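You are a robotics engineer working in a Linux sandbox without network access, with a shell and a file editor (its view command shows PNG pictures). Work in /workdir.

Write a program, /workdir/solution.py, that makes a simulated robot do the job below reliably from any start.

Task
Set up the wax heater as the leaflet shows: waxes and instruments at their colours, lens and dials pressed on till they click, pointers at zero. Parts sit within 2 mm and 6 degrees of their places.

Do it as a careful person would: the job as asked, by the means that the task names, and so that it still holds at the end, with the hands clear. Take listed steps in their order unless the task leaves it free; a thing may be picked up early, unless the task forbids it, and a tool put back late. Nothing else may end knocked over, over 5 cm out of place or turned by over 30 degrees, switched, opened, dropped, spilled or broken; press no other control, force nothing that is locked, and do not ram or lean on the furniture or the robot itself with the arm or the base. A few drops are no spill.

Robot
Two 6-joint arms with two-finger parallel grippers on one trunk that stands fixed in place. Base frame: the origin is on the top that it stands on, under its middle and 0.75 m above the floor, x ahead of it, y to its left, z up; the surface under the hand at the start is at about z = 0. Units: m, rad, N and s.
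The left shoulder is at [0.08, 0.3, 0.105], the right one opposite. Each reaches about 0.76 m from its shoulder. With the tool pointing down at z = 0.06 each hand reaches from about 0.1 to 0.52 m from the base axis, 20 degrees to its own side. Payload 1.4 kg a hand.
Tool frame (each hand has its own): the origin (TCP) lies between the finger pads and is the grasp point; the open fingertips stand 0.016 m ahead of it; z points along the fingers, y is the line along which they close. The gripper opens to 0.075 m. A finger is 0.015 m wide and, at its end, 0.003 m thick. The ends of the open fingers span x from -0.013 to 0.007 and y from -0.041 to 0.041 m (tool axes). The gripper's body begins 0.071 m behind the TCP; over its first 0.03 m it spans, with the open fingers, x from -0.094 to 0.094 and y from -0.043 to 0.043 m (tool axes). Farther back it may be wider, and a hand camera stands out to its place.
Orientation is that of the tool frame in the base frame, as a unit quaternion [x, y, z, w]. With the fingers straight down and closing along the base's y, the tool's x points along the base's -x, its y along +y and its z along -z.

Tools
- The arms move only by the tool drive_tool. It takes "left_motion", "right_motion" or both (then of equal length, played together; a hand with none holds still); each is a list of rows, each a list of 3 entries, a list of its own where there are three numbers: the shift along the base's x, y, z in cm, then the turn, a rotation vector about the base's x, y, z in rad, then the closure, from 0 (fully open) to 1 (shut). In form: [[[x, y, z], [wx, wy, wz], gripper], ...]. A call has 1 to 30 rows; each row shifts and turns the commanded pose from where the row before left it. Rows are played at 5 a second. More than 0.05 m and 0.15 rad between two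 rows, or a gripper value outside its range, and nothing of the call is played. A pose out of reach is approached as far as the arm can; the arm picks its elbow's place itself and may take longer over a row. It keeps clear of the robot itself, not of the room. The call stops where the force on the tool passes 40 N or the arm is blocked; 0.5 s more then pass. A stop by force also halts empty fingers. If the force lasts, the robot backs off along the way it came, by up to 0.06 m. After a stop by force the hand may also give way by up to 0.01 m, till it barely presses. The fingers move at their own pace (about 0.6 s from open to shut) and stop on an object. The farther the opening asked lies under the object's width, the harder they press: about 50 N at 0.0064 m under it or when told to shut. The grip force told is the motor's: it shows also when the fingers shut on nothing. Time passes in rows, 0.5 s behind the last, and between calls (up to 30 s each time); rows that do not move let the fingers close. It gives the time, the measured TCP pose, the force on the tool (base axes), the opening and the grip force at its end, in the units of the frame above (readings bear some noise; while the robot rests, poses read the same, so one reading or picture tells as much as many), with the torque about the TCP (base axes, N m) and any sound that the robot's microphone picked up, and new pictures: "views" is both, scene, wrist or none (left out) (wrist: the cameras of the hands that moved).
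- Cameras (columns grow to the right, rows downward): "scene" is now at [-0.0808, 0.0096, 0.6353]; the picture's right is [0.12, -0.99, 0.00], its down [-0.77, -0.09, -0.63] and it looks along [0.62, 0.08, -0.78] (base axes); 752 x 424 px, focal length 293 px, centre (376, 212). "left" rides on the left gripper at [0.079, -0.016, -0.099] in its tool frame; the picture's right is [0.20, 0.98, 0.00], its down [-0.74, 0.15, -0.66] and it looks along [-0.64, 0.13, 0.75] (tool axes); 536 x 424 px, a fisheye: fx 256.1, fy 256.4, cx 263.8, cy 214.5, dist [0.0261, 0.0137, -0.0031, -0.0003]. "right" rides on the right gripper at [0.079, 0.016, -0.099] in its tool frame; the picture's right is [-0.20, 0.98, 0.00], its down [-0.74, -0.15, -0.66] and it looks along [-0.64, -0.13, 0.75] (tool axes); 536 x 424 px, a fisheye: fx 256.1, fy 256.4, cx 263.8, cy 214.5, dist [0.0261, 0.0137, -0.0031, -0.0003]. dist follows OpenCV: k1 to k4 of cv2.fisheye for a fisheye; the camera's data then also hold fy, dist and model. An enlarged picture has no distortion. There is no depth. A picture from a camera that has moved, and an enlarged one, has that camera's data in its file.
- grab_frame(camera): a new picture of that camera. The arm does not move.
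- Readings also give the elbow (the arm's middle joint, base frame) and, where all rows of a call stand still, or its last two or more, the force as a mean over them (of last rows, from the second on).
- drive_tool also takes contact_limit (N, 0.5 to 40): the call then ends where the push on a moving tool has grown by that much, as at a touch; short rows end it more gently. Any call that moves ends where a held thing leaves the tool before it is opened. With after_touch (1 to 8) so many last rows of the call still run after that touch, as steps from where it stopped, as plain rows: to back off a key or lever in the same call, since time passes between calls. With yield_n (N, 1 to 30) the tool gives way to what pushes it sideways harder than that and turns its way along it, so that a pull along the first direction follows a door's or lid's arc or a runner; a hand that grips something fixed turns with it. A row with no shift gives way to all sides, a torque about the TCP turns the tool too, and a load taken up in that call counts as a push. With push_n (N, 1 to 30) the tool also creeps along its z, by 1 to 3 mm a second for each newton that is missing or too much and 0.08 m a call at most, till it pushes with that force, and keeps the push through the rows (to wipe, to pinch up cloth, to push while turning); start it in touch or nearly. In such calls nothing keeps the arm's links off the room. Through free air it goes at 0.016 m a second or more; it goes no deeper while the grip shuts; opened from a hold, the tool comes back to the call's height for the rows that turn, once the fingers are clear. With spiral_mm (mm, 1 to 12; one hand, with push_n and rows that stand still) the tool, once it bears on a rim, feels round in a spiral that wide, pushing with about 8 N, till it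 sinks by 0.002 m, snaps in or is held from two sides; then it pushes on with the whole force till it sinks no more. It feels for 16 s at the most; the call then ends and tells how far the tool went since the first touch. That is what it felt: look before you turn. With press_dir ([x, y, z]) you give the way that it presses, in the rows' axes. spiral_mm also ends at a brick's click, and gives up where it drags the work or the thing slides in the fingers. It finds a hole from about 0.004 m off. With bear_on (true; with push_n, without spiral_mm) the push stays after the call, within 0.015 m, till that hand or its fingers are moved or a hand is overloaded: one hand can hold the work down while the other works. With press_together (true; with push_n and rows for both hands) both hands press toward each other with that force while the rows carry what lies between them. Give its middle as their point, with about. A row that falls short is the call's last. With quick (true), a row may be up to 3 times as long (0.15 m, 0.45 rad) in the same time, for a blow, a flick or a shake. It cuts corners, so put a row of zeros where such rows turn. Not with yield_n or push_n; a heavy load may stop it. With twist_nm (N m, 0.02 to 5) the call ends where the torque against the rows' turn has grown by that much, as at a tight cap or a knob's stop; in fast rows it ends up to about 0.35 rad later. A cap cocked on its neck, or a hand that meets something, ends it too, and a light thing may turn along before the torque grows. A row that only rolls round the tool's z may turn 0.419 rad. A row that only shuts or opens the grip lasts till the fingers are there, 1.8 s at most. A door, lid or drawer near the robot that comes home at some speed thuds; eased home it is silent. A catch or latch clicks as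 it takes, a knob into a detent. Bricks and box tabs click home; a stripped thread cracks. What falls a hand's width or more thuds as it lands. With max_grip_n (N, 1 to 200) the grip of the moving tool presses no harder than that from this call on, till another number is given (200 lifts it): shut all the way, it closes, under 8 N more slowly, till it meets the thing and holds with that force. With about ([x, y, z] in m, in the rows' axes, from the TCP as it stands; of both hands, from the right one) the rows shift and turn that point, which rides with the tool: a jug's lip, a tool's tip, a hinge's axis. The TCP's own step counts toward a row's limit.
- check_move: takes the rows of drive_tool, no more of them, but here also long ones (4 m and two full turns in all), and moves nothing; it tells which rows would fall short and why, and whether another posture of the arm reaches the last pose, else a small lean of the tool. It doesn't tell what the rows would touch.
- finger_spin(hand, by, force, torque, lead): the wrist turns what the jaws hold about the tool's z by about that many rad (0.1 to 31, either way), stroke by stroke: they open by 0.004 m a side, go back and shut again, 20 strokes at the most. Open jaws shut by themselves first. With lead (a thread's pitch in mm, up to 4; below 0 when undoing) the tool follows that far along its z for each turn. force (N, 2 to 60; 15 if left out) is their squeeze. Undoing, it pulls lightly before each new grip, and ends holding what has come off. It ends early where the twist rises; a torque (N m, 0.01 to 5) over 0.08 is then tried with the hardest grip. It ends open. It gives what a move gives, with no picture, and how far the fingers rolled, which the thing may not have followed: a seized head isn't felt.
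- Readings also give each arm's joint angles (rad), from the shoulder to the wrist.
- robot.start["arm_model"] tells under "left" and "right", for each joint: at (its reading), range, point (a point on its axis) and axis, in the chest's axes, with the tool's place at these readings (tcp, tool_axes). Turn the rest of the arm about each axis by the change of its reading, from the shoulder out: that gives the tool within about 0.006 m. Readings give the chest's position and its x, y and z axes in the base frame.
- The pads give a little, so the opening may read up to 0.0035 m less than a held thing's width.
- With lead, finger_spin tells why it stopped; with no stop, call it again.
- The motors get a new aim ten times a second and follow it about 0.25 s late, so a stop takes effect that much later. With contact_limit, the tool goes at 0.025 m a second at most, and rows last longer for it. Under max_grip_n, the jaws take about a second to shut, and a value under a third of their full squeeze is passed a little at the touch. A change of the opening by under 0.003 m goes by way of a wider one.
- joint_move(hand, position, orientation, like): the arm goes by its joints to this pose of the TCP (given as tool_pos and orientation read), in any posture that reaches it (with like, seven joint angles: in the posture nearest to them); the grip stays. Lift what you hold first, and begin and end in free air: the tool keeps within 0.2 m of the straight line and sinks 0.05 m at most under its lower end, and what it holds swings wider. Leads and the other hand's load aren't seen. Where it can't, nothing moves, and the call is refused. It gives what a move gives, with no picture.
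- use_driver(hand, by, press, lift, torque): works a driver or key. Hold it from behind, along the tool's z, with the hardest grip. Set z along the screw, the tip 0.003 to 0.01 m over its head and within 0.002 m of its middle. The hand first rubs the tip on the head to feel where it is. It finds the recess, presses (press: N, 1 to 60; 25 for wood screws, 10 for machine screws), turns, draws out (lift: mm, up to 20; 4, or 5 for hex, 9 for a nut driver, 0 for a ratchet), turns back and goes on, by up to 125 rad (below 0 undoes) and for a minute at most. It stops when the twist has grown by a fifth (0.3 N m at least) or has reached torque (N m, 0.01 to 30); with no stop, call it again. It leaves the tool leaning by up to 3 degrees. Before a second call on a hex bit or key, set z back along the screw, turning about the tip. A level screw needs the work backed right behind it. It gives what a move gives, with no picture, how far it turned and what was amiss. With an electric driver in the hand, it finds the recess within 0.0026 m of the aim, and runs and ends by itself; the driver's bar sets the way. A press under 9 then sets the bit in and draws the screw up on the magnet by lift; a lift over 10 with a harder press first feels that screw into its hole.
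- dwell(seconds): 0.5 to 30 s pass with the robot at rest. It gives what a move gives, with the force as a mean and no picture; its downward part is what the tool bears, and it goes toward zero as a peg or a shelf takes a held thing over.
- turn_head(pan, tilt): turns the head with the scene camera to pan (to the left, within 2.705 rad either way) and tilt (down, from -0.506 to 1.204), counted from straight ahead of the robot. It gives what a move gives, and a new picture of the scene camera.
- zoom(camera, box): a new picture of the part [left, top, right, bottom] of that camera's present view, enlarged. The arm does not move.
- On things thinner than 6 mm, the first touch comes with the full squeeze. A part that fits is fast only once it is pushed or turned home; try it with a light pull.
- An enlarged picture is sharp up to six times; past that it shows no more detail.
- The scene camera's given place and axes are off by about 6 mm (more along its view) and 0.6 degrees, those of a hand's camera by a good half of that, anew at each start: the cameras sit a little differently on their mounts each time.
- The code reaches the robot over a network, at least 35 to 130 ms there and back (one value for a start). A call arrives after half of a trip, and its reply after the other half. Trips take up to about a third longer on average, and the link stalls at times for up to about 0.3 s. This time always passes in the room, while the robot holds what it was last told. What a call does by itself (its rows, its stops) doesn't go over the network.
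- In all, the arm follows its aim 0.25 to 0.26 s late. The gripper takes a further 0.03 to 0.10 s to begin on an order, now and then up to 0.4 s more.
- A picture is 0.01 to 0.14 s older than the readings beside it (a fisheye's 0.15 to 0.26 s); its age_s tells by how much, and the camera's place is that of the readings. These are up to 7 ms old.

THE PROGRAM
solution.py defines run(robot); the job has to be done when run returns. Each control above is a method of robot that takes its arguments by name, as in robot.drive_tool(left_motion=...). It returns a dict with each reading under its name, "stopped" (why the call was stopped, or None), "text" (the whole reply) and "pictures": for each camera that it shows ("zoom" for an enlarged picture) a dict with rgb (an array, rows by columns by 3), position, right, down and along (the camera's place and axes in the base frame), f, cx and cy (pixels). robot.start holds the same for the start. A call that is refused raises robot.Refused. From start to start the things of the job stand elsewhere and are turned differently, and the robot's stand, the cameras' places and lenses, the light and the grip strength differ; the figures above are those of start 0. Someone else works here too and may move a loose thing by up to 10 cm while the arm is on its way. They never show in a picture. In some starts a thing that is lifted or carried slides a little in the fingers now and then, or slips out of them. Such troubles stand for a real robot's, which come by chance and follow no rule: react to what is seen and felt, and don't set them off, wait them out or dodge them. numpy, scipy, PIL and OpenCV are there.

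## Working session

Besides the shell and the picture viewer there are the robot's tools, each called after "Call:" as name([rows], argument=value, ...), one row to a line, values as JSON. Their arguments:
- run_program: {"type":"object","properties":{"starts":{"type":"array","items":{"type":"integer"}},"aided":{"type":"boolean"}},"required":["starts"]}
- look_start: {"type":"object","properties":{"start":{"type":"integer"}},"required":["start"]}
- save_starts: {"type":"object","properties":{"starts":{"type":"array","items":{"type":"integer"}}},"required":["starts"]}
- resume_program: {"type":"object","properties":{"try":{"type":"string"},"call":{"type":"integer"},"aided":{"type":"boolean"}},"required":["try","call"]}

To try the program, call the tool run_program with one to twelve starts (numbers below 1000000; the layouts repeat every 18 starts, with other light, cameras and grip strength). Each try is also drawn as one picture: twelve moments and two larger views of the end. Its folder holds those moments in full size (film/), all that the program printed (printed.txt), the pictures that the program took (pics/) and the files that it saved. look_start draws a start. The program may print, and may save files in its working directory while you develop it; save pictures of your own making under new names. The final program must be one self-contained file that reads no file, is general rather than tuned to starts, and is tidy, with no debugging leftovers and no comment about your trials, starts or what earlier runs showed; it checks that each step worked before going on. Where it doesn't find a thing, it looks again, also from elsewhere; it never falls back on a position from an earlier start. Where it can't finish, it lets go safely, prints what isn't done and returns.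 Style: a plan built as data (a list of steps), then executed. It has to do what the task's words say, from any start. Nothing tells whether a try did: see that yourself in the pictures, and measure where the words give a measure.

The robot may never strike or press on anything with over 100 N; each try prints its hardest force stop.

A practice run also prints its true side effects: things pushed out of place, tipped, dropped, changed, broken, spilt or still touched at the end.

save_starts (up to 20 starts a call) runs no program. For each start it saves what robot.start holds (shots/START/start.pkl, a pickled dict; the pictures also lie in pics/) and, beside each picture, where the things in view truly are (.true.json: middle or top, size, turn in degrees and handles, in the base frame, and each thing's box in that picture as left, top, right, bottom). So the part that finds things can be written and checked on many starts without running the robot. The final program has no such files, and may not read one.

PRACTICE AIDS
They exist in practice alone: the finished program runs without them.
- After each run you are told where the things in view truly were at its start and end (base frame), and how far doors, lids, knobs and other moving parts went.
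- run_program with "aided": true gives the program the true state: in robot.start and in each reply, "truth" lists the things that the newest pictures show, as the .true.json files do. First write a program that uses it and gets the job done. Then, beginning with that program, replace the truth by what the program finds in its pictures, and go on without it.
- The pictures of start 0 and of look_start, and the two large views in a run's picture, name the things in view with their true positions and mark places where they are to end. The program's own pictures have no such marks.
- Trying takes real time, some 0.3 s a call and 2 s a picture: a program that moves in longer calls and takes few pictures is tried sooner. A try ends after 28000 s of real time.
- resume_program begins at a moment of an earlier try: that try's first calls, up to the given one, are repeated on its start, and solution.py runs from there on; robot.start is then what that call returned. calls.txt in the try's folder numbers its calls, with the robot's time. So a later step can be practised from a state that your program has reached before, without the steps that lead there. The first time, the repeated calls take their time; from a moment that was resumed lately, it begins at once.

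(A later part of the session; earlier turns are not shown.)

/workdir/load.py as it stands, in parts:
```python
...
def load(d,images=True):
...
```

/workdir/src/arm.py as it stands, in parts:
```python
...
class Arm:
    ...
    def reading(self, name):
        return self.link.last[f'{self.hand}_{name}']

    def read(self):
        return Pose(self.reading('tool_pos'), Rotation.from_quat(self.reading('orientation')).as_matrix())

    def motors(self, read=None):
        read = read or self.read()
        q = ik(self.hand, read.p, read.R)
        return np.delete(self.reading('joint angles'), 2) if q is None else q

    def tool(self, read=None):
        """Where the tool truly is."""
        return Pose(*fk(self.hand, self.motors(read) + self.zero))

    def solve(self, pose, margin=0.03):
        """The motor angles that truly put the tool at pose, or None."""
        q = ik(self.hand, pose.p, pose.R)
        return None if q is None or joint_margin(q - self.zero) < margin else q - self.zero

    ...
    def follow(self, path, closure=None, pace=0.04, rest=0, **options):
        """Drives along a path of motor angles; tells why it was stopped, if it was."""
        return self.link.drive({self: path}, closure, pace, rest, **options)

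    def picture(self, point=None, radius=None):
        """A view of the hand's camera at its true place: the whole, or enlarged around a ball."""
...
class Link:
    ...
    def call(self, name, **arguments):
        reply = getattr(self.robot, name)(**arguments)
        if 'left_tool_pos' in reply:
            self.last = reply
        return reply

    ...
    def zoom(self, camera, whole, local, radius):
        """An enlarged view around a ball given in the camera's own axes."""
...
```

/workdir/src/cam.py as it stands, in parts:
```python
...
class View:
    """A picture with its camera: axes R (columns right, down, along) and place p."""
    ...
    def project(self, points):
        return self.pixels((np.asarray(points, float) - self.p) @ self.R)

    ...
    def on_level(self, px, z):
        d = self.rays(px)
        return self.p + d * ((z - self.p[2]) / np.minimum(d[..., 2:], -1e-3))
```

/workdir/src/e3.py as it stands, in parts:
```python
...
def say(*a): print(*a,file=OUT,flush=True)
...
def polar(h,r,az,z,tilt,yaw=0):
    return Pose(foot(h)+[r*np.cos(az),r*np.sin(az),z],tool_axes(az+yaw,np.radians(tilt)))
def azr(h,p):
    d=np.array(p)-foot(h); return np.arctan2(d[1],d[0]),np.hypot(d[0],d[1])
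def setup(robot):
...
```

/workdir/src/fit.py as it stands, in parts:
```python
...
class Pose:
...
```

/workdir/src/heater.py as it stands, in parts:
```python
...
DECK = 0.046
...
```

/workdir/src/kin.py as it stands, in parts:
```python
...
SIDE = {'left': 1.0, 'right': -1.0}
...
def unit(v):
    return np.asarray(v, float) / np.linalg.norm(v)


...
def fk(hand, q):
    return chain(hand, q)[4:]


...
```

```bash
cd /workdir; cat src/arm.py src/dev.py src/e3.py mk.sh lib.py load.py tile.py lab.py mock.py
```

```text
# ---------------------------------------------------------------- the arms
OPENING = 0.075


def joint_axes(hand, q):
    """A point on each joint's axis, and the axes."""
    shoulder, elbow, wrist, centre, _, R = chain(hand, q)
    s = SIDE[hand]
    turned = rot(-s * Z * q[0])
    a = turned[:, 1]
    roll = turned @ rot(Y * (q[1] + q[2] + q[3] - np.pi))[:, 0]
    return np.array([foot(hand), shoulder, elbow, wrist, centre, centre]), np.array([-s * Z, a, a, a, s * roll, -s * R[:, 2]])


def jacobian(hand, q, point):
    P, A = joint_axes(hand, q)
    return np.vstack([np.cross(A, point - P).T, A.T])


class Arm:
    """One arm. Its joints' zeros and its camera's seat are estimated from what the camera sees."""

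    def __init__(self, link, hand):
        self.link, self.hand = link, hand
        self.zero = np.zeros(6)
        self.command = self.read()
        self.closure = 0.0
        view = View(link.last['pictures'][hand])
        self.given_mount = self.read().inv @ Pose(view.p, view.R)
        self.mount = self.given_mount
        self.mount_prior = (self.given_mount, spread(0.003, 0.005))
        self.sightings = []

    def reading(self, name):
        return self.link.last[f'{self.hand}_{name}']

    def read(self):
        return Pose(self.reading('tool_pos'), Rotation.from_quat(self.reading('orientation')).as_matrix())

    def motors(self, read=None):
        read = read or self.read()
        q = ik(self.hand, read.p, read.R)
        return np.delete(self.reading('joint angles'), 2) if q is None else q

    def tool(self, read=None):
        """Where the tool truly is."""
        return Pose(*fk(self.hand, self.motors(read) + self.zero))

    def solve(self, pose, margin=0.03):
        """The motor angles that truly put the tool at pose, or None."""
        q = ik(self.hand, pose.p, pose.R)
        return None if q is None or joint_margin(q - self.zero) < margin else q - self.zero

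    def rows(self, path, closure, pace):
        """Rows from the present command along a path of motor angles; pace is the longest step."""
        out, q = [], self.motors(self.command)
        for goal in path:
            probe = [Pose(*fk(self.hand, q + (goal - q) * t)) for t in np.linspace(0, 1, 7)]
            steps = np.array([b.minus(a) for a, b in zip(probe, probe[1:])])
            need = np.maximum(np.linalg.norm(steps[:, :3], axis=1) / pace, np.linalg.norm(steps[:, 3:], axis=1) / 0.13)
            n = max(1, int(np.ceil(need.max() * 6)))
            out += [Pose(*fk(self.hand, q + (goal - q) * k / n)) for k in range(1, n + 1)]
            q = goal
        steps = [b.minus(a) for a, b in zip([self.command] + out, out)]
        return [[(d[:3] * 100).tolist(), d[3:].tolist(), closure] for d in steps], out[-1]

    def follow(self, path, closure=None, pace=0.04, rest=0, **options):
        """Drives along a path of motor angles; tells why it was stopped, if it was."""
        return self.link.drive({self: path}, closure, pace, rest, **options)

    def picture(self, point=None, radius=None):
        """A view of the hand's camera at its true place: the whole, or enlarged around a ball."""
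        if point is None:
            view = View(self.link.call('grab_frame', camera=self.hand)['pictures'][self.hand])
        else:
            whole = View(self.link.start['pictures'][self.hand])
            local = (self.tool() @ self.mount).inv @ point
            view = self.link.zoom(self.hand, whole, local, radius)
        view.read = Pose(view.p, view.R) @ self.given_mount.inv
        self.place(view)
        return view

    def place(self, view):
        view.tool = self.tool(view.read)
        eye = view.tool @ self.mount
        view.p, view.R = eye.p, eye.R

    def learn(self, view, eye, info):
        """Takes in that the camera stood at eye when it took view, and estimates zeros and seat anew."""
        self.sightings.append((self.motors(view.read), eye, np.linalg.inv(np.linalg.inv(info) + np.linalg.inv(spread(0.001, 0.004)))))
        seat, seat_info = self.mount_prior
        for _ in range(4):
            H = np.zeros((12, 12))
            H[:6, :6], H[6:, 6:] = np.eye(6) / 0.05 ** 2, seat_info
            g = -H @ np.concatenate([self.zero, self.mount.minus(seat)])
            for q, eye, weight in self.sightings:
                tool = Pose(*fk(self.hand, q + self.zero))
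                camera = tool @ self.mount
                J = np.hstack([jacobian(self.hand, q + self.zero, camera.p), np.kron(np.eye(2), tool.R)])
                miss = eye.minus(camera)
                weight = weight / (1 + (miss @ weight @ miss / 30 if len(self.sightings) > 3 else 0))
                H += J.T @ weight @ J
                g += J.T @ weight @ miss
            d = np.linalg.solve(H, g)
            self.zero, self.mount = self.zero + d[:6], self.mount.moved(d[6:9], d[9:])


class Link:
    """The robot's controls, with the newest readings."""

    def __init__(self, robot):
        self.robot, self.start, self.last = robot, robot.start, dict(robot.start)

    def call(self, name, **arguments):
        reply = getattr(self.robot, name)(**arguments)
        if 'left_tool_pos' in reply:
            self.last = reply
        return reply

    def drive(self, paths, closure=None, pace=0.04, rest=0, **options):
        rows, ends = {}, {}
        for arm, path in paths.items():
            arm.closure = arm.closure if closure is None else float(closure)
            rows[arm], ends[arm] = arm.rows(path, arm.closure, pace)
        n = max(len(r) for r in rows.values()) + rest
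        for arm in rows:
            rows[arm] += [[[0, 0, 0], [0, 0, 0], arm.closure]] * (n - len(rows[arm]))
        for i in range(0, n, 30):
            reply = self.call('drive_tool', **{arm.hand + '_motion': r[i:i + 30] for arm, r in rows.items()}, **options)
            if reply['stopped']:
                for arm in rows:
                    arm.command = arm.read()
                return reply['stopped']
        for arm in rows:
            arm.command = ends[arm]
        return None

    def zoom(self, camera, whole, local, radius):
        """An enlarged view around a ball given in the camera's own axes."""
        half = np.tan(np.arcsin(min(0.85, radius / np.linalg.norm(local))))
        across = unit(np.cross(Y, local))
        ring = unit(local) + half * np.array([across, -across, np.cross(unit(local), across), np.cross(across, unit(local))])
        px = whole.pixels(ring) + 0.5
        size = whole.rgb.shape[1::-1]
        low, high = np.clip(px.min(0), 0, np.subtract(size, 20)), np.clip(px.max(0), 20, size)
        box = [float(v) for v in (*low, *np.maximum(high, low + 20))]
        return View(self.call('zoom', camera=camera, box=box)['pictures']['zoom'])


def eye_from(view, fit, known):
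    """Where the camera stood, with its information matrix, if the fitted thing truly is at known."""
    fix = known @ fit.pose.inv
    eye = fix @ Pose(view.p, view.R)
    lever = np.eye(6)
    lever[:3, 3:] = np.cross(known.p - eye.p, np.eye(3))
    return eye, lever.T @ fit.info @ lever

# ---- development logging (not part of the final program)
import pickle, time as _time
class Logged:
    def __init__(s, robot):
        s._r = robot; s.start = robot.start; s.Refused = robot.Refused; s.log = [('start', {}, s._strip(robot.start))]; s.n = 0
    def _strip(s, r):
        o = {k: v for k, v in r.items() if k != 'pictures'}
        o['pictures'] = {c: {k: v for k, v in p.items() if k != 'rgb'} for c, p in (r.get('pictures') or {}).items()}
        return o
    def __getattr__(s, name):
        def call(**kw):
            s.n += 1
            try:
                r = getattr(s._r, name)(**kw)
            except s.Refused as e:
                s.log.append((name, kw, {'refused': str(e), 'pictures': {}})); raise
            s.log.append((name, kw, s._strip(r)))
            return r
        return call
    def dump(s):
        pickle.dump(s.log, open('log.pkl', 'wb'))
np.set_printoptions(precision=4,suppress=True,linewidth=150)
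OUT=open('out.txt','w')
def say(*a): print(*a,file=OUT,flush=True)
def run(robot):
    robot=Logged(robot)
    try: go(robot)
    finally: robot.dump()
def polar(h,r,az,z,tilt,yaw=0):
    return Pose(foot(h)+[r*np.cos(az),r*np.sin(az),z],tool_axes(az+yaw,np.radians(tilt)))
def azr(h,p):
    d=np.array(p)-foot(h); return np.arctan2(d[1],d[0]),np.hypot(d[0],d[1])
def setup(robot):
    L=Link(robot); A={h:Arm(L,h) for h in SIDE}
    H=[t for t in robot.start['truth'] if t['name']=='wax heater'][0]
    T=Pose([*H['centre'][:2],0],rot(Z*np.radians(H['yaw'])))
    L.drive({a:[a.solve(polar(h,0.3,azr(h,a.tool().p)[0],0.2,25)),a.solve(polar(h,0.25,0,0.28,45))] for h,a in A.items()})
    S=HeaterShape()
    for h,a in A.items():
        az,r=azr(h,T.p)
        for i,(rr,z,t,yaw) in enumerate([(r-0.17,0.17,10,0),(r-0.05,0.15,25,0.5),(r-0.05,0.12,25,-0.5),(r-0.16,0.12,30,0)]):
            a.follow([a.solve(polar(h,min(rr,0.46),az,z,t,yaw))],rest=1)
            v=a.picture(T@[0,0,DECK],0.11); F=Fit(v,S)
            F.run(F.search(T,int(v.f[0]*(0.14 if i==0 else 0.05)),4),spread(0.02,0.1),v.f[0]*0.04)
            a.learn(v,*eye_from(v,F,T)); say(h,F.score,F.pose.minus(T),np.degrees(a.zero),a.mount.minus(a.given_mount))
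        a.follow([a.solve(polar(h,0.25,0,0.28,45))])
    return L,A,T
def line(a,goal,n=4):
    s=Pose(*fk(a.hand,a.motors(a.command)+a.zero)); d=goal.minus(s)
    return [a.solve(s.moved(d[:3]*k/n,d[3:]*k/n),0) for k in range(1,n+1)]
def settle(a,goal,tol=0.001,n=4):
    for i in range(n):
        e=goal.minus(a.tool())
        if np.linalg.norm(e[:3])<tol: break
        a.follow([a.motors(a.command)+0.8*(a.solve(goal,0)-a.motors())])
def go(robot):
    L,A,T=setup(robot)
    tr={}
    for n,k,r in robot.log:
        for t in r.get('truth',[]): tr[(t['name'],tuple(t['centre']))]=t
    sc=View(L.call('turn_head',pan=0.0,tilt=0.9)['pictures']['scene'])
    def sz(p,rad): return L.zoom('scene',sc,(p-sc.p)@sc.R,rad)
    for p in ([0.28,-0.2,0],[0.25,-0.4,0],[0.3,0.4,0]):
        sz(np.array(p),0.06)
        for t in robot.log[-1][2].get('truth',[]): tr[(t['name'],tuple(t['centre']))]=t
    for t in tr.values(): say(t)
    a=A['left']
    for c in (0,0.35,0.65,1.0):
        a.follow([a.motors(a.command)],closure=c,rest=3); a.picture(a.tool()@[0,0,-0.01],0.055); say('open',c,a.reading('grip_width'))
    for c,yaw in ((0,0),(0,-1.0),(0,1.2),(0.6,0.3)):
        a.follow([a.solve(polar('left',0.33,-0.75,0.27 if yaw==0 else 0.15,45 if yaw==0 else 20,yaw))],closure=c,rest=1); sz(a.tool()@[0,0,-0.06],0.11); say('side',robot.n)
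    a.follow([a.solve(polar('left',0.25,0,0.28,45))],closure=0)
    for name,h,dz in [('clear pot lid','left',0.006),('blue wax plug','left',0.008),('steel wax pot','left',0.012),('dial','right',0.004),('lens','right',0.004),('orange waxing','right',0.0),('stand','right',0.008)]:
        a=A[h]; c=[t for t in tr.values() if name in t['name'] and t['tilt']==0 and 0.2<azr(h,t['centre'])[1]<0.5]
        if not c: continue
        t=c[0]; p=np.array(t['centre'])+Z*dz; az,r=azr(h,p)
        yaw=az if name!='stand' else az+wrap(2*(np.radians(t['yaw'])-az))/2
        R=tool_axes(yaw,np.radians(20)); G=Pose(p+R[:,2]*-0.008,R); up=G.moved(Z*0.07)
        a.follow([a.solve(polar(h,0.3,az,0.2,25)),a.solve(up)],closure=0.2,rest=1); a.picture(p,0.035)
        a.follow(line(a,G.moved(Z*0.02)),pace=0.02); settle(a,G.moved(Z*0.02)); a.picture(p,0.035)
        a.follow(line(a,G),pace=0.01); settle(a,G); a.picture(p,0.035)
        a.follow([a.motors(a.command)],closure=1,rest=2,max_grip_n=20); say(name,robot.n,a.reading('grip_width'),a.reading('grip_force'),a.tool().minus(G))
        a.follow(line(a,up),pace=0.02,rest=1); a.picture(a.tool()@[0,0,0.015],0.035 if name not in('stand','orange waxing') else 0.06)
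        best=None
        rng=np.random.default_rng(0)
        for i in range(3000):
            q=np.array([rng.uniform(.3,1.0),rng.uniform(-.3,.5),rng.uniform(1,2),rng.uniform(-1.2,0),rng.uniform(.3,2.8),rng.uniform(-1.5,1.5)])
            P=Pose(*fk(h,q)); ax=-(P.R@G.R.T@Z); d=sc.p-P.p
            if P.p[2]>0.25 and np.linalg.norm(d)>0.35 and abs((sc.project(P.p)-[376,212])/[330,170]).max()<1 and P.p[1]*SIDE[h]>-0.05:
                s=abs(np.arccos(ax@unit(d))-0.7)+np.linalg.norm(d)
                if best is None or s<best[0]: best=s,q
        mid=a.solve(polar(h,0.25,az*0.5,0.28,45))
        a.follow([mid,best[1]],rest=1); sz(a.tool()@[0,0,0.015],0.035 if name not in('stand','orange waxing') else 0.07); say('shown',robot.n)
        a.follow([mid,a.solve(up)]); settle(a,up); a.follow(line(a,G.moved(Z*0.002)),pace=0.01)
        a.follow([a.motors(a.command)],closure=0.2,rest=2); a.follow(line(a,up),pace=0.03)
        a.follow([a.solve(polar(h,0.3,az,0.2,25))])
        if name in('steel wax pot',): a.follow([a.solve(polar(h,0.25,0,0.28,45))])
    for p,r in (([0.333,0.45,0.013],0.03),([0.52,0.376,0.013],0.03)):
        a=A['left'];az,rr=azr('left',p)
        a.follow([a.solve(polar('left',rr-0.03,az,0.07,20))],rest=1); a.picture(np.array(p),0.03)
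cd /workdir; cat $(for f in "$@"; do echo src/$f.py; done) > solution.py
import sys
sys.path.insert(0,'/workdir')
from load import load
from tile import tile
for f in ['kin','cam','fit','heater']: exec(open(f'/workdir/src/{f}.py').read())
np.set_printoptions(precision=4,suppress=True,linewidth=170)
def draw(fit,pose=None,scale=1,im=None,col=(0,255,0)):
    if im is None: im=cv2.resize(fit.view.rgb[:,:,::-1],None,fx=scale,fy=scale,interpolation=cv2.INTER_CUBIC).copy()
    P,u,n,t=fit.lay(pose or fit.pose)
    for a in u: cv2.circle(im,tuple(np.round(((a+.5)*scale-.5)*8).astype(int)),6,col,-1,cv2.LINE_AA,3)
    return im
import pickle,glob,json,os,cv2,numpy as np
def load(d,images=True):
    log=pickle.load(open(d+'/log.pkl','rb'))
    files=sorted(glob.glob(d+'/pics/*.png'),key=lambda f:int(os.path.basename(f).split('_')[0]))
    by={}
    for f in files: by.setdefault(os.path.basename(f)[:-4].split('_')[1],[]).append(f)
    for name,kw,r in log:
        for c,p in r['pictures'].items():
            if by.get(c):
                p['file']=by[c].pop(0)
                if images: p['rgb']=cv2.imread(p['file'])[:,:,::-1].copy()
    return log
import sys,cv2,numpy as np
def tile(ims,cols,out,scale=1.0):
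    ims=[cv2.imread(i) if isinstance(i,str) else i for i in ims]
    h=max(i.shape[0] for i in ims);w=max(i.shape[1] for i in ims)
    ims=[cv2.copyMakeBorder(i,0,h-i.shape[0],0,w-i.shape[1],cv2.BORDER_CONSTANT) for i in ims]
    while len(ims)%cols: ims.append(np.zeros_like(ims[0]))
    t=np.vstack([np.hstack(ims[i:i+cols]) for i in range(0,len(ims),cols)])
    if scale!=1: t=cv2.resize(t,None,fx=scale,fy=scale,interpolation=cv2.INTER_AREA)
    cv2.imwrite(out,t)
if __name__=='__main__':
    tile(sys.argv[3:],int(sys.argv[1]),'/tmp/t.png',float(sys.argv[2]))
import sys,cv2,glob,numpy as np
sys.path.insert(0,'/workdir')
from tile import tile
ims=[]
for n in sys.argv[3:]:
    f=glob.glob('%03d_*.png'%int(n))[0] if n.isdigit() else n
    im=cv2.imread(f)
    if im.shape[1]==752 and 'zoom' in f and len(sys.argv)>3 and sys.argv[2].endswith('c'): im=cv2.resize(im[:,164:588],(536,536))
    cv2.putText(im,n[-18:],(5,30),0,1,(0,0,255),2); ims.append(im)
tile(ims,int(sys.argv[1]),'/tmp/t.png',float(sys.argv[2].rstrip('c')))
import sys,pickle,json,runpy,os,numpy as np
sys.path.insert(0,'/workdir/src')
from kin import *
class Mock:
    class Refused(Exception): pass
    def __init__(s,n):
        s.start=pickle.load(open(f'/workdir/shots/{n}/start.pkl','rb')); s.start['truth']=json.load(open(f'/workdir/shots/{n}/pics/000_scene.true.json'))['things']
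        s.P={h:[np.array(s.start[h+'_tool_pos']),Rotation.from_quat(s.start[h+'_orientation']).as_matrix()] for h in SIDE}; s.t=0
    def rep(s):
        r=dict(s.start); r['clock']=s.t; r['pictures']=dict(r['pictures']); r['pictures']['zoom']=r['pictures']['scene']
        for h,(p,R) in s.P.items():
            r[h+'_tool_pos']=list(p); r[h+'_orientation']=list(Rotation.from_matrix(R).as_quat())
            q=ik(h,p,R); r[h+'_joint angles']=list(np.insert(q,2,0))
        return r
    def drive_tool(s,**kw):
        for h in SIDE:
            m=kw.get(h+'_motion')
            if not m: continue
            assert len(m)<=30
            for d,w,g in m:
                assert np.linalg.norm(d)<=5 and np.linalg.norm(w)<=0.15 and 0<=g<=1
                s.P[h][0]=s.P[h][0]+np.array(d)/100; s.P[h][1]=rot(w)@s.P[h][1]
                if joint_margin(ik(h,*s.P[h]))<0: print('OUT OF REACH',h,s.P[h][0])
            n=len(m)
        s.t+=0.5+0.2*n
        return s.rep()
    def __getattr__(s,n): return lambda **kw: s.rep()
if __name__=='__main__':
    os.chdir('/tmp')
    for n in sys.argv[1:]:
        g=runpy.run_path('/workdir/solution.py'); g['Arm'].learn=lambda *a:None; g['run'](Mock(int(n)))
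```

```bash
cd /workdir/runs/006_start3/pics; python3 /workdir/lab.py 4 0.6c 28 30 32 35 37 39 42 44; ls | head -50 | tr '\n' ' '; ls /workdir/runs /workdir/runs/006_start3 /workdir/start0 /workdir/start0/pics /workdir/pics | head -60
```

```text
000_left.json 000_left.png 000_right.json 000_right.png 000_scene.json 000_scene.png 003_zoom.json 003_zoom.png 006_zoom.json 006_zoom.png 008_zoom.json 008_zoom.png 010_zoom.json 010_zoom.png 014_zoom.json 014_zoom.png 016_zoom.json 016_zoom.png 019_zoom.json 019_zoom.png 021_zoom.json 021_zoom.png 023_scene.json 023_scene.png 024_zoom.json 024_zoom.png 025_zoom.json 025_zoom.png 026_zoom.json 026_zoom.png 028_zoom.json 028_zoom.png 030_zoom.json 030_zoom.png 032_zoom.json 032_zoom.png 035_zoom.json 035_zoom.png 037_zoom.json 037_zoom.png 039_zoom.json 039_zoom.png 042_zoom.json 042_zoom.png 044_zoom.json 044_zoom.png 048_zoom.json 048_zoom.png 051_zoom.json 051_zoom.png /workdir/pics:

/workdir/runs:
002_start0
003_start0
004_start0
004_start11
004_start13
004_start3
005_start0
005_start11
005_start13
005_start3
006_start3

/workdir/runs/006_start3:
calls.txt
film
film.png
log.pkl
out.txt
pics
printed.txt
solution.py

/workdir/start0:
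pics

/workdir/start0/pics:
000_left.json
000_left.png
000_right.json
000_right.png
000_scene.json
000_scene.png
```

View /tmp/t.png

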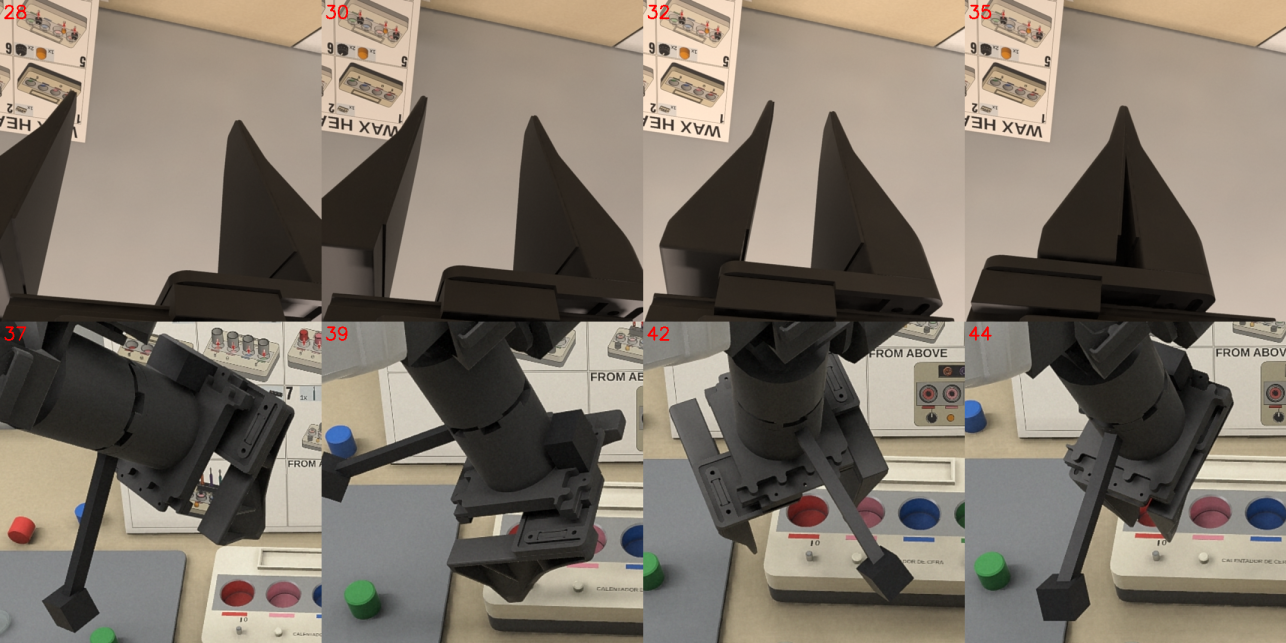

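View /workdir/start0/pics/000_scene.png

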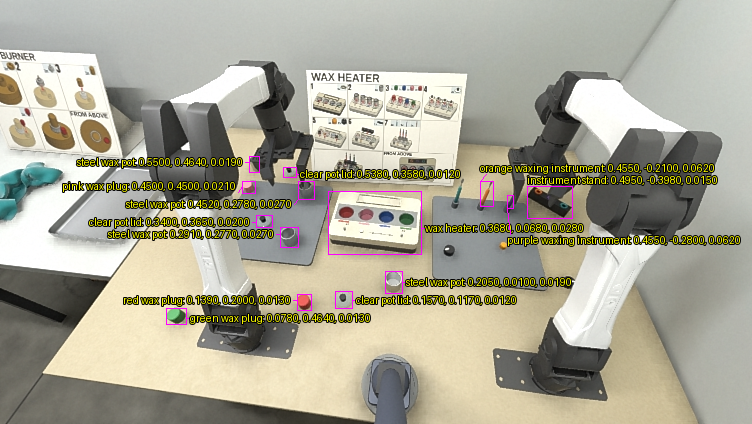

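```bash
cd /workdir/runs/006_start3/pics; ls *.png | tr '\n' ' '; cat ../out.txt | cut -c1-260 | tail -45
```

```text
000_left.png 000_right.png 000_scene.png 003_zoom.png 006_zoom.png 008_zoom.png 010_zoom.png 014_zoom.png 016_zoom.png 019_zoom.png 021_zoom.png 023_scene.png 024_zoom.png 025_zoom.png 026_zoom.png 028_zoom.png 030_zoom.png 032_zoom.png 035_zoom.png 037_zoom.png 039_zoom.png 042_zoom.png 044_zoom.png 048_zoom.png 051_zoom.png 054_zoom.png 058_zoom.png 061_zoom.png 075_zoom.png 080_zoom.png 084_zoom.png 088_zoom.png 091_zoom.png 104_zoom.png 111_zoom.png 118_zoom.png 122_zoom.png 124_zoom.png 139_zoom.png 142_zoom.png 149_zoom.png 152_zoom.png 155_zoom.png 164_zoom.png 170_zoom.png 174_zoom.png 177_zoom.png 180_zoom.png 191_zoom.png 197_zoom.png 200_zoom.png 204_zoom.png 206_zoom.png 215_zoom.png 217_zoom.png left 0.925077227164296 [ 0.0018 -0.0052  0.0039 -0.0111 -0.0078  0.0038] [ 2.6527 -2.3974  1.5594 -2.1342  1.9364  1.0905] [ 0.0004 -0.0016 -0.0007 -0.0038 -0.0041  0.0003]
left 0.8930453468022105 [-0.0037 -0.0037  0.0008 -0.0035  0.0138 -0.001 ] [ 2.2424 -2.2835  1.669  -2.7701  1.8713  0.6444] [ 0.0024 -0.0031 -0.0025 -0.0059  0.0008  0.0008]
left 0.7472167223908806 [ 0.0001 -0.0004 -0.005  -0.0018  0.006  -0.0029] [ 2.2074 -2.0397  1.2592 -2.5349  1.9218  0.6176] [ 0.003  -0.0036 -0.003  -0.006  -0.0008  0.001 ]
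right 0.7248832449372931 [ 0.0107  0.0278  0.0174  0.0672 -0.0681 -0.0068] [-2.3282  2.2873 -1.8491  4.962  -0.0953 -2.7132] [-0.0012 -0.0011 -0.0018 -0.0002  0.0007 -0.0001]
right 0.8327728529273043 [ 0.004   0.0026  0.0019  0.0085 -0.0094 -0.0076] [-2.2961  2.3192 -1.4265  4.8812  0.0868 -2.8376] [-0.0015 -0.0008 -0.0034 -0.0043 -0.0002 -0.0003]
right 0.8673720957445408 [ 0.0024 -0.0071  0.0005 -0.0072  0.0014 -0.0082] [-1.9864  2.9797 -2.307   4.8187  0.2231 -2.6369] [ 0.002  -0.0005 -0.0043 -0.0073  0.0026 -0.0002]
right 0.7526782788099096 [ 0.0002 -0.0007  0.0066 -0.0024 -0.0042 -0.0084] [-1.9513  2.6317 -1.7117  4.4848  0.1677 -2.6541] [ 0.0011 -0.001  -0.0038 -0.0072  0.0039 -0.0001]
{'name': 'wax heater', 'centre': [0.385, 0.008, 0.028], 'size': [0.22, 0.144, 0.055], 'yaw': -92.0, 'tilt': 0, 'foot_top_z': [0.0, 0.055]}
{'name': 'red wax plug', 'centre': [0.52, 0.376, 0.013], 'size': [0.027, 0.027, 0.026], 'yaw': 85.0, 'tilt': 90, 'foot_top_z': [-0.003, 0.029]}
{'name': 'steel wax pot', 'centre': [0.436, 0.47, 0.019], 'size': [0.036, 0.036, 0.038], 'yaw': 139.0, 'tilt': 0, 'foot_top_z': [0.0, 0.038]}
{'name': 'pink wax plug', 'centre': [0.333, 0.45, 0.013], 'size': [0.027, 0.027, 0.026], 'yaw': 179.0, 'tilt': 90, 'foot_top_z': [-0.003, 0.029]}
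{'name': 'clear pot lid', 'centre': [0.245, -0.004, 0.012], 'size': [0.039, 0.039, 0.023], 'yaw': 98.0, 'tilt': 0, 'foot_top_z': [0.0, 0.023]}
{'name': 'steel wax pot', 'centre': [0.277, 0.32, 0.027], 'size': [0.036, 0.036, 0.038], 'yaw': -165.0, 'tilt': 0, 'foot_top_z': [0.008, 0.046]}
{'name': 'blue wax plug', 'centre': [0.545, 0.296, 0.013], 'size': [0.027, 0.027, 0.026], 'yaw': 61.0, 'tilt': 0, 'foot_top_z': [0.0, 0.026]}
{'name': 'clear pot lid', 'centre': [0.254, 0.1, 0.012], 'size': [0.039, 0.039, 0.023], 'yaw': 145.0, 'tilt': 0, 'foot_top_z': [0.0, 0.023]}
{'name': 'steel wax pot', 'centre': [0.179, 0.13, 0.019], 'size': [0.036, 0.036, 0.038], 'yaw': 151.0, 'tilt': 0, 'foot_top_z': [0.0, 0.038]}
{'name': 'green wax plug', 'centre': [0.339, 0.231, 0.021], 'size': [0.027, 0.027, 0.026], 'yaw': 28.0, 'tilt': 0, 'foot_top_z': [0.008, 0.034]}
{'name': 'clear pot lid', 'centre': [0.371, 0.367, 0.02], 'size': [0.039, 0.039, 0.023], 'yaw': 69.0, 'tilt': 0, 'foot_top_z': [0.008, 0.031]}
{'name': 'instrument stand', 'centre': [0.38, -0.437, 0.015], 'size': [0.108, 0.022, 0.03], 'yaw': 3.0, 'tilt': 0, 'foot_top_z': [0.0, 0.03]}
{'name': 'orange waxing instrument', 'centre': [0.433, -0.256, 0.062], 'size': [0.009, 0.009, 0.108], 'yaw': -91.0, 'tilt': 0, 'foot_top_z': [0.008, 0.116]}
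{'name': 'purple waxing instrument', 'centre': [0.432, -0.326, 0.062], 'size': [0.009, 0.009, 0.108], 'yaw': -91.0, 'tilt': 0, 'foot_top_z': [0.008, 0.116]}
{'name': 'teal waxing instrument', 'centre': [0.434, -0.186, 0.062], 'size': [0.009, 0.009, 0.108], 'yaw': -91.0, 'tilt': 0, 'foot_top_z': [0.008, 0.116]}
{'name': 'heater dial', 'centre': [0.246, -0.213, 0.016], 'size': [0.026, 0.026, 0.016], 'yaw': -23.0, 'tilt': 0, 'foot_top_z': [0.008, 0.025]}
{'name': 'steel wax pot', 'centre': [0.141, 0.34, 0.019], 'size': [0.036, 0.036, 0.038], 'yaw': 19.0, 'tilt': 0, 'foot_top_z': [0.0, 0.038]}
{'name': 'clear pot lid', 'centre': [0.162, 0.425, 0.012], 'size': [0.039, 0.039, 0.023], 'yaw': -122.0, 'tilt': 0, 'foot_top_z': [0.0, 0.023]}
open 0 0.075
open 0.35 0.049
open 0.65 0.026
open 1.0 0.0
side 33
side 35
side 37
side 39
clear pot lid 49 0.038 17.3 [-0.      0.0009 -0.0015  0.0009  0.0027 -0.0006]
shown 53
blue wax plug 73 0.0257 17.8 [-0.0002  0.     -0.0006  0.0009  0.0006  0.0018]
shown 77
steel wax pot 101 0.0065 40.1 [-0.0008 -0.0001  0.0005 -0.0012  0.0019 -0.0052]
shown 105
dial 127 0.0205 16.9 [ 0.0051  0.0006  0.0029  0.003  -0.0239  0.0017]
shown 131
orange waxing 149 0.008 40.4 [ 0.001  -0.0057 -0.002  -0.0216 -0.0011 -0.002 ]
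shown 153
stand 173 0.0217 17.5 [-0.0005 -0.0002 -0.0019 -0.0002  0.0021  0.0007]
shown 177
```

```bash
cd /workdir/runs/006_start3/pics; python3 /workdir/lab.py 5 0.55c 48 51 58 61 75 88 91 104 122 139 142 152 164 170 177 191 197 204 215 217
```

```text
(no output)
```

View /tmp/t.png

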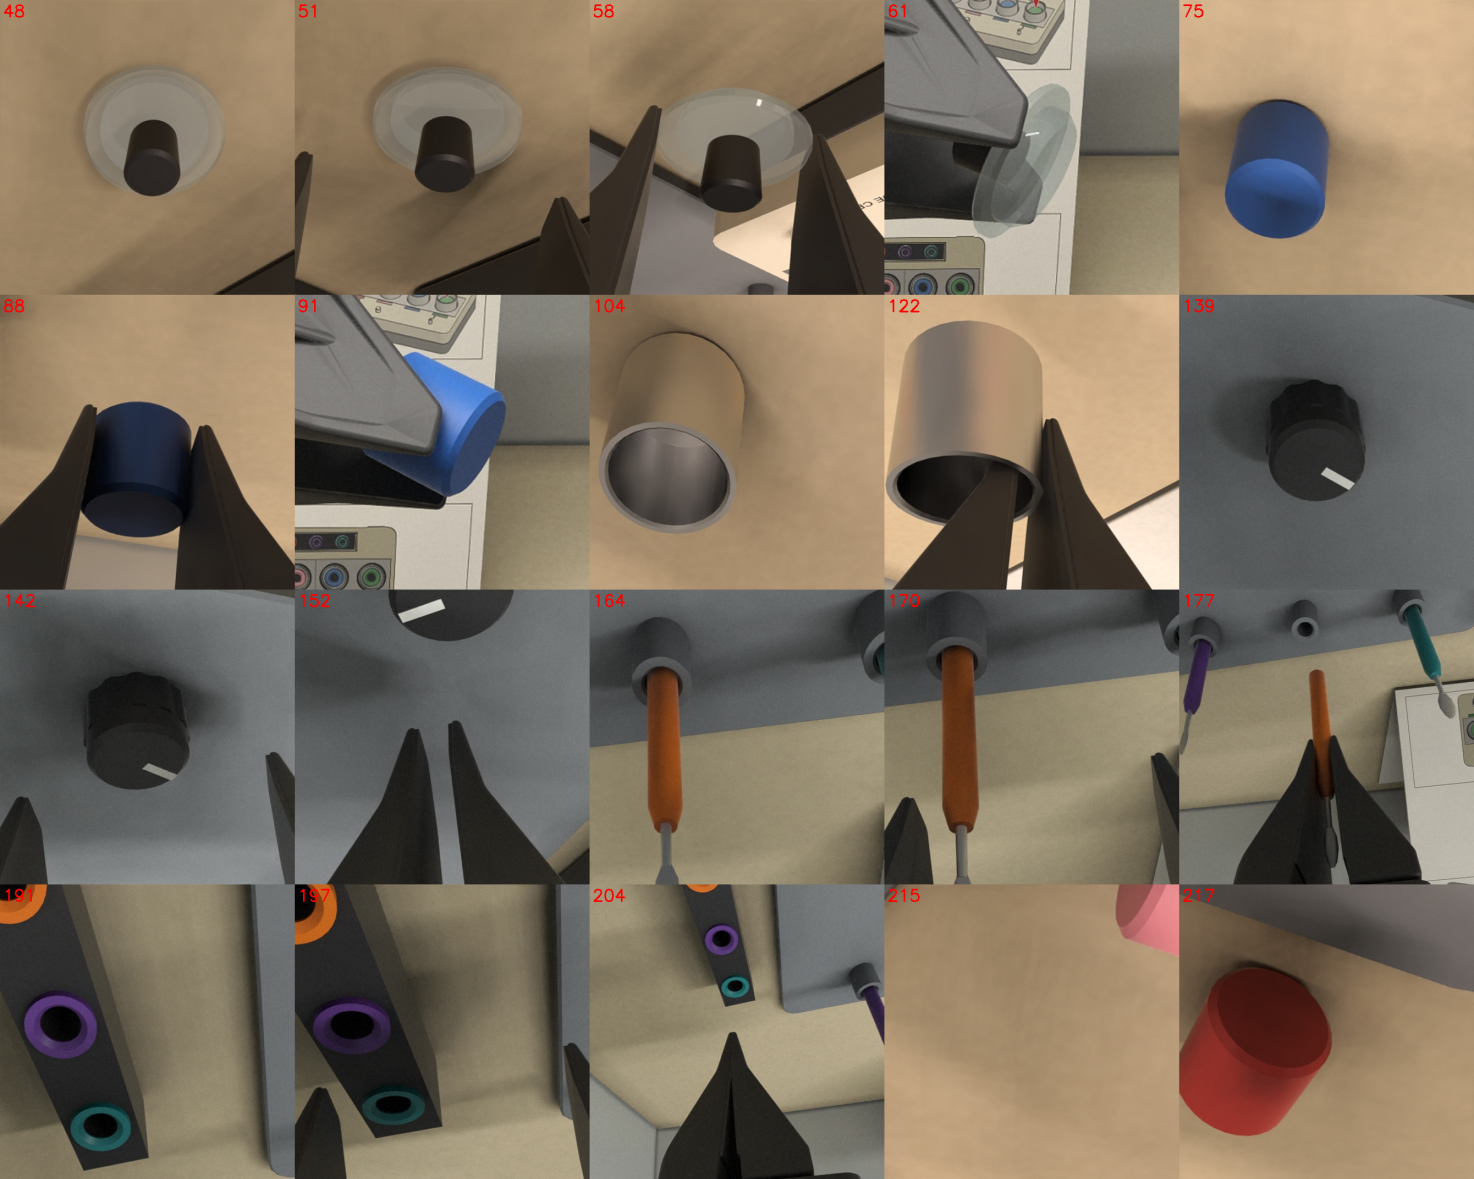

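```bash
cd /workdir
python3 - <<'EOF'
from lib import *
log=load('runs/005_start3')
for n,k,r in log:
    if 'zoom' in r['pictures'] and k.get('camera')=='scene':
        v=View(r['pictures']['zoom']); hsv=cv2.cvtColor(v.rgb,cv2.COLOR_RGB2HSV)
        m=((hsv[...,0]>8)&(hsv[...,0]<22)&(hsv[...,1]>170)&(hsv[...,2]>120)).astype(np.uint8)
        nn,l,st,c=cv2.connectedComponentsWithStats(m)
        for i in range(1,nn):
            if st[i,4]>60: print(r['pictures']['zoom']['file'][-12:],st[i],v.on_level(c[i],0.01))
EOF
cat runs/006_start3/calls.txt | head -8 | cut -c1-200
```

```text
004_zoom.png [159  39  14  18 194] [0.8248 0.2329 0.01  ]
004_zoom.png [668 257  26  46 358] [ 0.4816 -0.2791  0.01  ]
005_zoom.png [  0 257  18  39 297] [ 0.4861 -0.2817  0.01  ]
005_zoom.png [230 380  24  17 201] [ 0.3573 -0.4557  0.01  ]
008_zoom.png [230   1  24  18 208] [ 0.3571 -0.4555  0.01  ]
008_zoom.png [ 97 158  24  20 335] [ 0.21   -0.3086  0.01  ]
009_zoom.png [492  16  13  12 112] [ 0.5454 -0.0523  0.01  ]
1 2.2 s drive_tool
2 4.6 s drive_tool
3 4.6 s zoom
4 6.8 s drive_tool
5 6.9 s zoom
6 9.3 s drive_tool
7 9.4 s zoom
8 11.0 s drive_tool
```

```bash
cd /workdir; python3 - <<'EOF'
s=open('src/e3.py').read()
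open('src/eh.py','w').write(s[:s.index('def go(robot)')])
EOF
cat > src/e4.py <<'EOF'
def go(robot):
    L,A,T=setup(robot)
    sc=View(L.call('turn_head',pan=0.0,tilt=0.8)['pictures']['scene'])
    def sz(p,rad): return L.zoom('scene',sc,(p-sc.p)@sc.R,rad)
    a=A['left']; h='left'
    rng=np.random.default_rng(0)
    Q=np.column_stack([rng.uniform(.3,1.4,40000),rng.uniform(-.7,.5,40000),rng.uniform(.6,2.2,40000),rng.uniform(-1.4,1.0,40000),rng.uniform(.1,3.0,40000),rng.uniform(-2,2,40000)])
    PP=[Pose(*fk(h,q)) for q in Q]
    for name,ax,cl in (('+y',Y,(0.9,)),('-y',-Y,(0.9,)),('+x',X,(0,0.5,1)),('-x',-X,(0,0.5,1))):
        best=None
        for q,P in zip(Q,PP):
            c=P@[-0.02,0,-0.05]; d=sc.p-c
            if P.p[2]>0.22 and c[2]>0.27 and 0.36<np.linalg.norm(d)<0.6 and abs((sc.project(c)-[376,212])/[250,110]).max()<1 and P.p[1]>-0.08 and P.p[0]<0.42:
                s=np.arccos((P.R@ax)@unit(d))+0.3*np.linalg.norm(d)
                if best is None or s<best[0]: best=s,q
        say(name,best)
        mid=a.solve(polar(h,0.25,-0.2,0.32,55))
        a.follow([mid,best[1]],rest=1)
        for c in cl:
            a.follow([a.motors(a.command)],closure=c,rest=3)
            sz(a.tool()@[-0.0,0,-0.07],0.13); sz(a.tool()@[-0.01,0,-0.03],0.055); say('shown',robot.n,a.reading('grip_width'),a.tool().p,a.tool().R.tolist())
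        a.follow([mid],closure=0)
    a.follow([a.solve(polar(h,0.25,0,0.28,45))])
    for h in SIDE:
        a=A[h]; az,r=azr(h,T.p)
        for rr,z,t,yaw in [(r-0.05,0.11,25,0),(r-0.08,0.10,15,0.8*SIDE[h]),(r-0.04,0.10,15,-0.9*SIDE[h]),(r-0.11,0.085,35,0)]:
            q=a.solve(polar(h,rr,az,z,t,yaw))
            if q is None: continue
            a.follow([q],rest=1)
            a.picture(T@[0,0,DECK],0.11); say(h,'wide',robot.n)
            for p,rad in (((0.07,-0.053,DECK+0.004),0.02),((-0.07,-0.053,DECK+0.004),0.02),((-0.028,-0.053,DECK+0.004),0.02),((0,0.052,DECK),0.06),((0.026*-SIDE[h],0,DECK-0.01),0.035)):
                a.picture(T@p,rad)
        a.follow([a.solve(polar(h,0.25,0,0.28,45))])
    a=A['right'];h='right'
    for p,rad in (([0.208,-0.3086,0.012],0.025),([0.246,-0.213,0.016],0.025)):
        az,r=azr(h,p)
        for dr,dz,t,yaw in ((0,0.05,0,0),(0.0,0.03,25,0.8),(-0.03,0.03,35,0),(0.01,0.03,0,-1.2)):
            q=a.solve(polar(h,r+dr,az,p[2]+dz,t,yaw))
            if q is None: continue
            a.follow([q],rest=1); a.picture(np.array(p),rad+0.01); say('part',robot.n)
    a.follow([a.solve(polar(h,0.25,0,0.28,45))])
    a.follow([a.solve(polar(h,0.33,0.1,0.09,30))],rest=1)
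    for y in (-0.186,-0.256,-0.326):
        a.picture(np.array([0.433,y,0.06]),0.07); sz(np.array([0.433,y,0.06]),0.07)
    a.follow([a.solve(polar(h,0.25,0,0.28,45))])
EOF
sh mk.sh kin cam fit heater arm dev eh e4; python3 mock.py 3; cat /tmp/out.txt | cut -c1-150 | sed -n 9,30p
```

```text
+y (np.float64(0.3959305561576785), array([ 1.2729, -0.3523,  2.1724,  0.1267,  0.3988, -1.9686]))
shown 24 0.075 [ 0.0316 -0.0759  0.3017] [[0.6159630118109217, -0.14194471261876018, -0.7748814532819813], [-0.7862855814862496, -0.050318050678097574
-y (np.float64(0.16003006595030764), array([ 0.8047, -0.2971,  1.7297,  0.156 ,  0.8005,  0.6561]))
shown 29 0.075 [ 0.2061 -0.0467  0.4126] [[-0.619786937211106, 0.7847582342691815, -0.004320440856324837], [0.012696069676669723, 0.004522169413355002
+x (np.float64(0.1938707100669934), array([ 0.3166, -0.0089,  1.3618,  0.7057,  0.4664,  1.5436]))
shown 34 0.075 [0.3307 0.0342 0.4282] [[-0.9015934025577675, -0.4210122121204693, 0.09938839826527068], [-0.17763121994165257, 0.15082420820218798, -0
shown 37 0.075 [0.3307 0.0342 0.4282] [[-0.9015934025577674, -0.4210122121204697, 0.09938839826527061], [-0.17763121994165262, 0.15082420820218798, -0
shown 40 0.075 [0.3307 0.0342 0.4282] [[-0.9015934025577673, -0.42101221212046935, 0.0993883982652705], [-0.17763121994165246, 0.15082420820218795, -0
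-x (np.float64(0.157377206999275), array([ 0.7291, -0.3268,  1.9411, -0.3666,  0.9589, -0.901 ]))
shown 45 0.075 [ 0.3205 -0.0229  0.4514] [[0.8929668781591031, 0.40509434804244154, 0.19623639747726312], [0.06283067628504505, 0.3195177005714302, -0
shown 48 0.075 [ 0.3205 -0.0229  0.4514] [[0.8929668781591034, 0.40509434804244143, 0.19623639747726332], [0.06283067628504513, 0.3195177005714301, -0
shown 51 0.075 [ 0.3205 -0.0229  0.4514] [[0.8929668781591031, 0.4050943480424413, 0.19623639747726318], [0.06283067628504505, 0.3195177005714301, -0.
left wide 55
left wide 62
left wide 69
left wide 76
right wide 84
right wide 91
right wide 98
right wide 105
part 113
part 115
```

```bash
cd /workdir; sed -i 's/and P.p\[0\]<0.42:/and 0.17<P.p[0]<0.42:/' src/e4.py; sh mk.sh kin cam fit heater arm dev eh e4
```

```text
(no output)
```

Call:
run_program(starts=[3], aided=true)

```text
start 3: the program ran to its end; ended at 147 s after 137 calls; force stops 0; side effects: none; picture: runs/007_start3/film.png
truly, at the start (base frame, m): wax heater middle [0.385, 0.008, 0.028], turned -92.0 degrees; red wax plug middle [0.52, 0.376, 0.013], turned 85.0 degrees; steel wax pot middle [0.436, 0.47, 0.019], turned 139.0 degrees; pink wax plug middle [0.333, 0.45, 0.013], turned 179.0 degrees; clear pot lid middle [0.245, -0.004, 0.012], turned 98.0 degrees; steel wax pot middle [0.277, 0.32, 0.027], turned -165.0 degrees; blue wax plug middle [0.545, 0.296, 0.013], turned 61.0 degrees; clear pot lid middle [0.254, 0.1, 0.012], turned 145.0 degrees; steel wax pot middle [0.179, 0.13, 0.019], turned 151.0 degrees; green wax plug middle [0.339, 0.231, 0.021], turned 28.0 degrees; clear pot lid middle [0.371, 0.367, 0.02], turned 69.0 degrees; instrument stand middle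 [0.38, -0.437, 0.015], turned 3.0 degrees; orange waxing instrument middle [0.433, -0.256, 0.062], turned -91.0 degrees; purple waxing instrument middle [0.432, -0.326, 0.062], turned -91.0 degrees; teal waxing instrument middle [0.434, -0.186, 0.062], turned -91.0 degrees; heater dial middle [0.246, -0.213, 0.016], turned -23.0 degrees
truly, at the end (base frame, m): wax heater middle [0.385, 0.008, 0.028], turned -92.0 degrees; steel wax pot middle [0.141, 0.34, 0.019], turned 19.0 degrees; red wax plug middle [0.52, 0.376, 0.013], turned 85.0 degrees; clear pot lid middle [0.162, 0.425, 0.012], turned -122.0 degrees; steel wax pot middle [0.436, 0.47, 0.019], turned 139.0 degrees; pink wax plug middle [0.333, 0.45, 0.013], turned 179.0 degrees; clear pot lid middle [0.245, -0.004, 0.012], turned 98.0 degrees; steel wax pot middle [0.277, 0.32, 0.027], turned -165.0 degrees; blue wax plug middle [0.545, 0.296, 0.013], turned 61.0 degrees; clear pot lid middle [0.254, 0.1, 0.012], turned 145.0 degrees; steel wax pot middle [0.179, 0.13, 0.019], turned 151.0 degrees; green wax plug middle [0.339, 0.231, 0.021], turned 28.0 degrees; clear pot lid middle [0.371, 0.367, 0.02], turned 69.0 degrees; instrument stand middle [0.38, -0.437, 0.015], turned 3.0 degrees; orange waxing instrument middle [0.433, -0.256, 0.062], turned -91.0 degrees; purple waxing instrument middle [0.432, -0.326, 0.062], turned -91.0 degrees
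```

```bash
cd /workdir/runs/007_start3; cut -c1-110 out.txt | sed -n 9,40p; cd pics; ls *.png | tr '\n' ' ' | sed 's/_zoom.png//g'
```

```text
+y (np.float64(0.5524145896359121), array([ 0.3664,  0.3414,  1.5771, -1.3503,  0.1912, -1.7637]))
shown 25 0.0085 [ 0.3871 -0.0047  0.4699] [[0.3787207427485985, -0.8835007738774354, -0.27567550048911255], [0
-y (np.float64(0.14934710589596017), array([ 0.8047, -0.2971,  1.7297,  0.156 ,  0.8005,  0.6561]))
shown 30 0.0085 [ 0.1933 -0.0458  0.4231] [[-0.5931663761538122, 0.805069696928365, -0.004053799233365616], [-
+x (np.float64(0.19796858313607196), array([ 0.3166, -0.0089,  1.3618,  0.7057,  0.4664,  1.5436]))
shown 35 0.075 [0.3187 0.0272 0.4362] [[-0.9220655662557716, -0.37105030176083925, 0.11007617857017642], [-0.1
shown 38 0.038 [0.3189 0.027  0.4352] [[-0.9204325327324705, -0.37628337367146486, 0.10589983657263226], [-0.1
shown 41 0.0 [0.3188 0.0269 0.4353] [[-0.9204296584366335, -0.37628930678637007, 0.10590373680118664], [-0.173
-x (np.float64(0.1510226473623806), array([ 0.7291, -0.3268,  1.9411, -0.3666,  0.9589, -0.901 ]))
shown 46 0.075 [ 0.3054 -0.0201  0.4668] [[0.9027131292197458, 0.3865236007949907, 0.18896696103491017], [0.03
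shown 49 0.038 [ 0.3053 -0.0201  0.4669] [[0.903074663216734, 0.3867871147680999, 0.18668658362440244], [0.035
shown 52 0.0 [ 0.3051 -0.0201  0.4664] [[0.9038085454826201, 0.3858047824984255, 0.18516150494617803], [0.0342
left wide 56
left wide 63
left wide 70
left wide 77
right wide 85
right wide 92
right wide 99
right wide 106
part 114
part 116
part 118
part 120
part 122
part 124
part 126
part 128
000_left.png 000_right.png 000_scene.png 003 006 008 010 014 016 019 021 023_scene.png 028 029 035 036 041 042 044 045 048 049 054 055 057 058 060 061 066 067 068 069 070 071 074 075 076 077 078 079 081 082 083 084 085 086 089 090 091 092 093 094 097 098 099 101 102 103 105 106 107 108 109 110 113 114 115 116 117 118 120 121 122 123 124 125 129 131 133 135 138 140 142 145 148 149 150 151 152 153 
```

```bash
cd /workdir/runs/007_start3/pics; python3 /workdir/lab.py 4 0.7c 28 35 41 54 29 36 42 55 45 49 58 61
```

```text
(no output)
```

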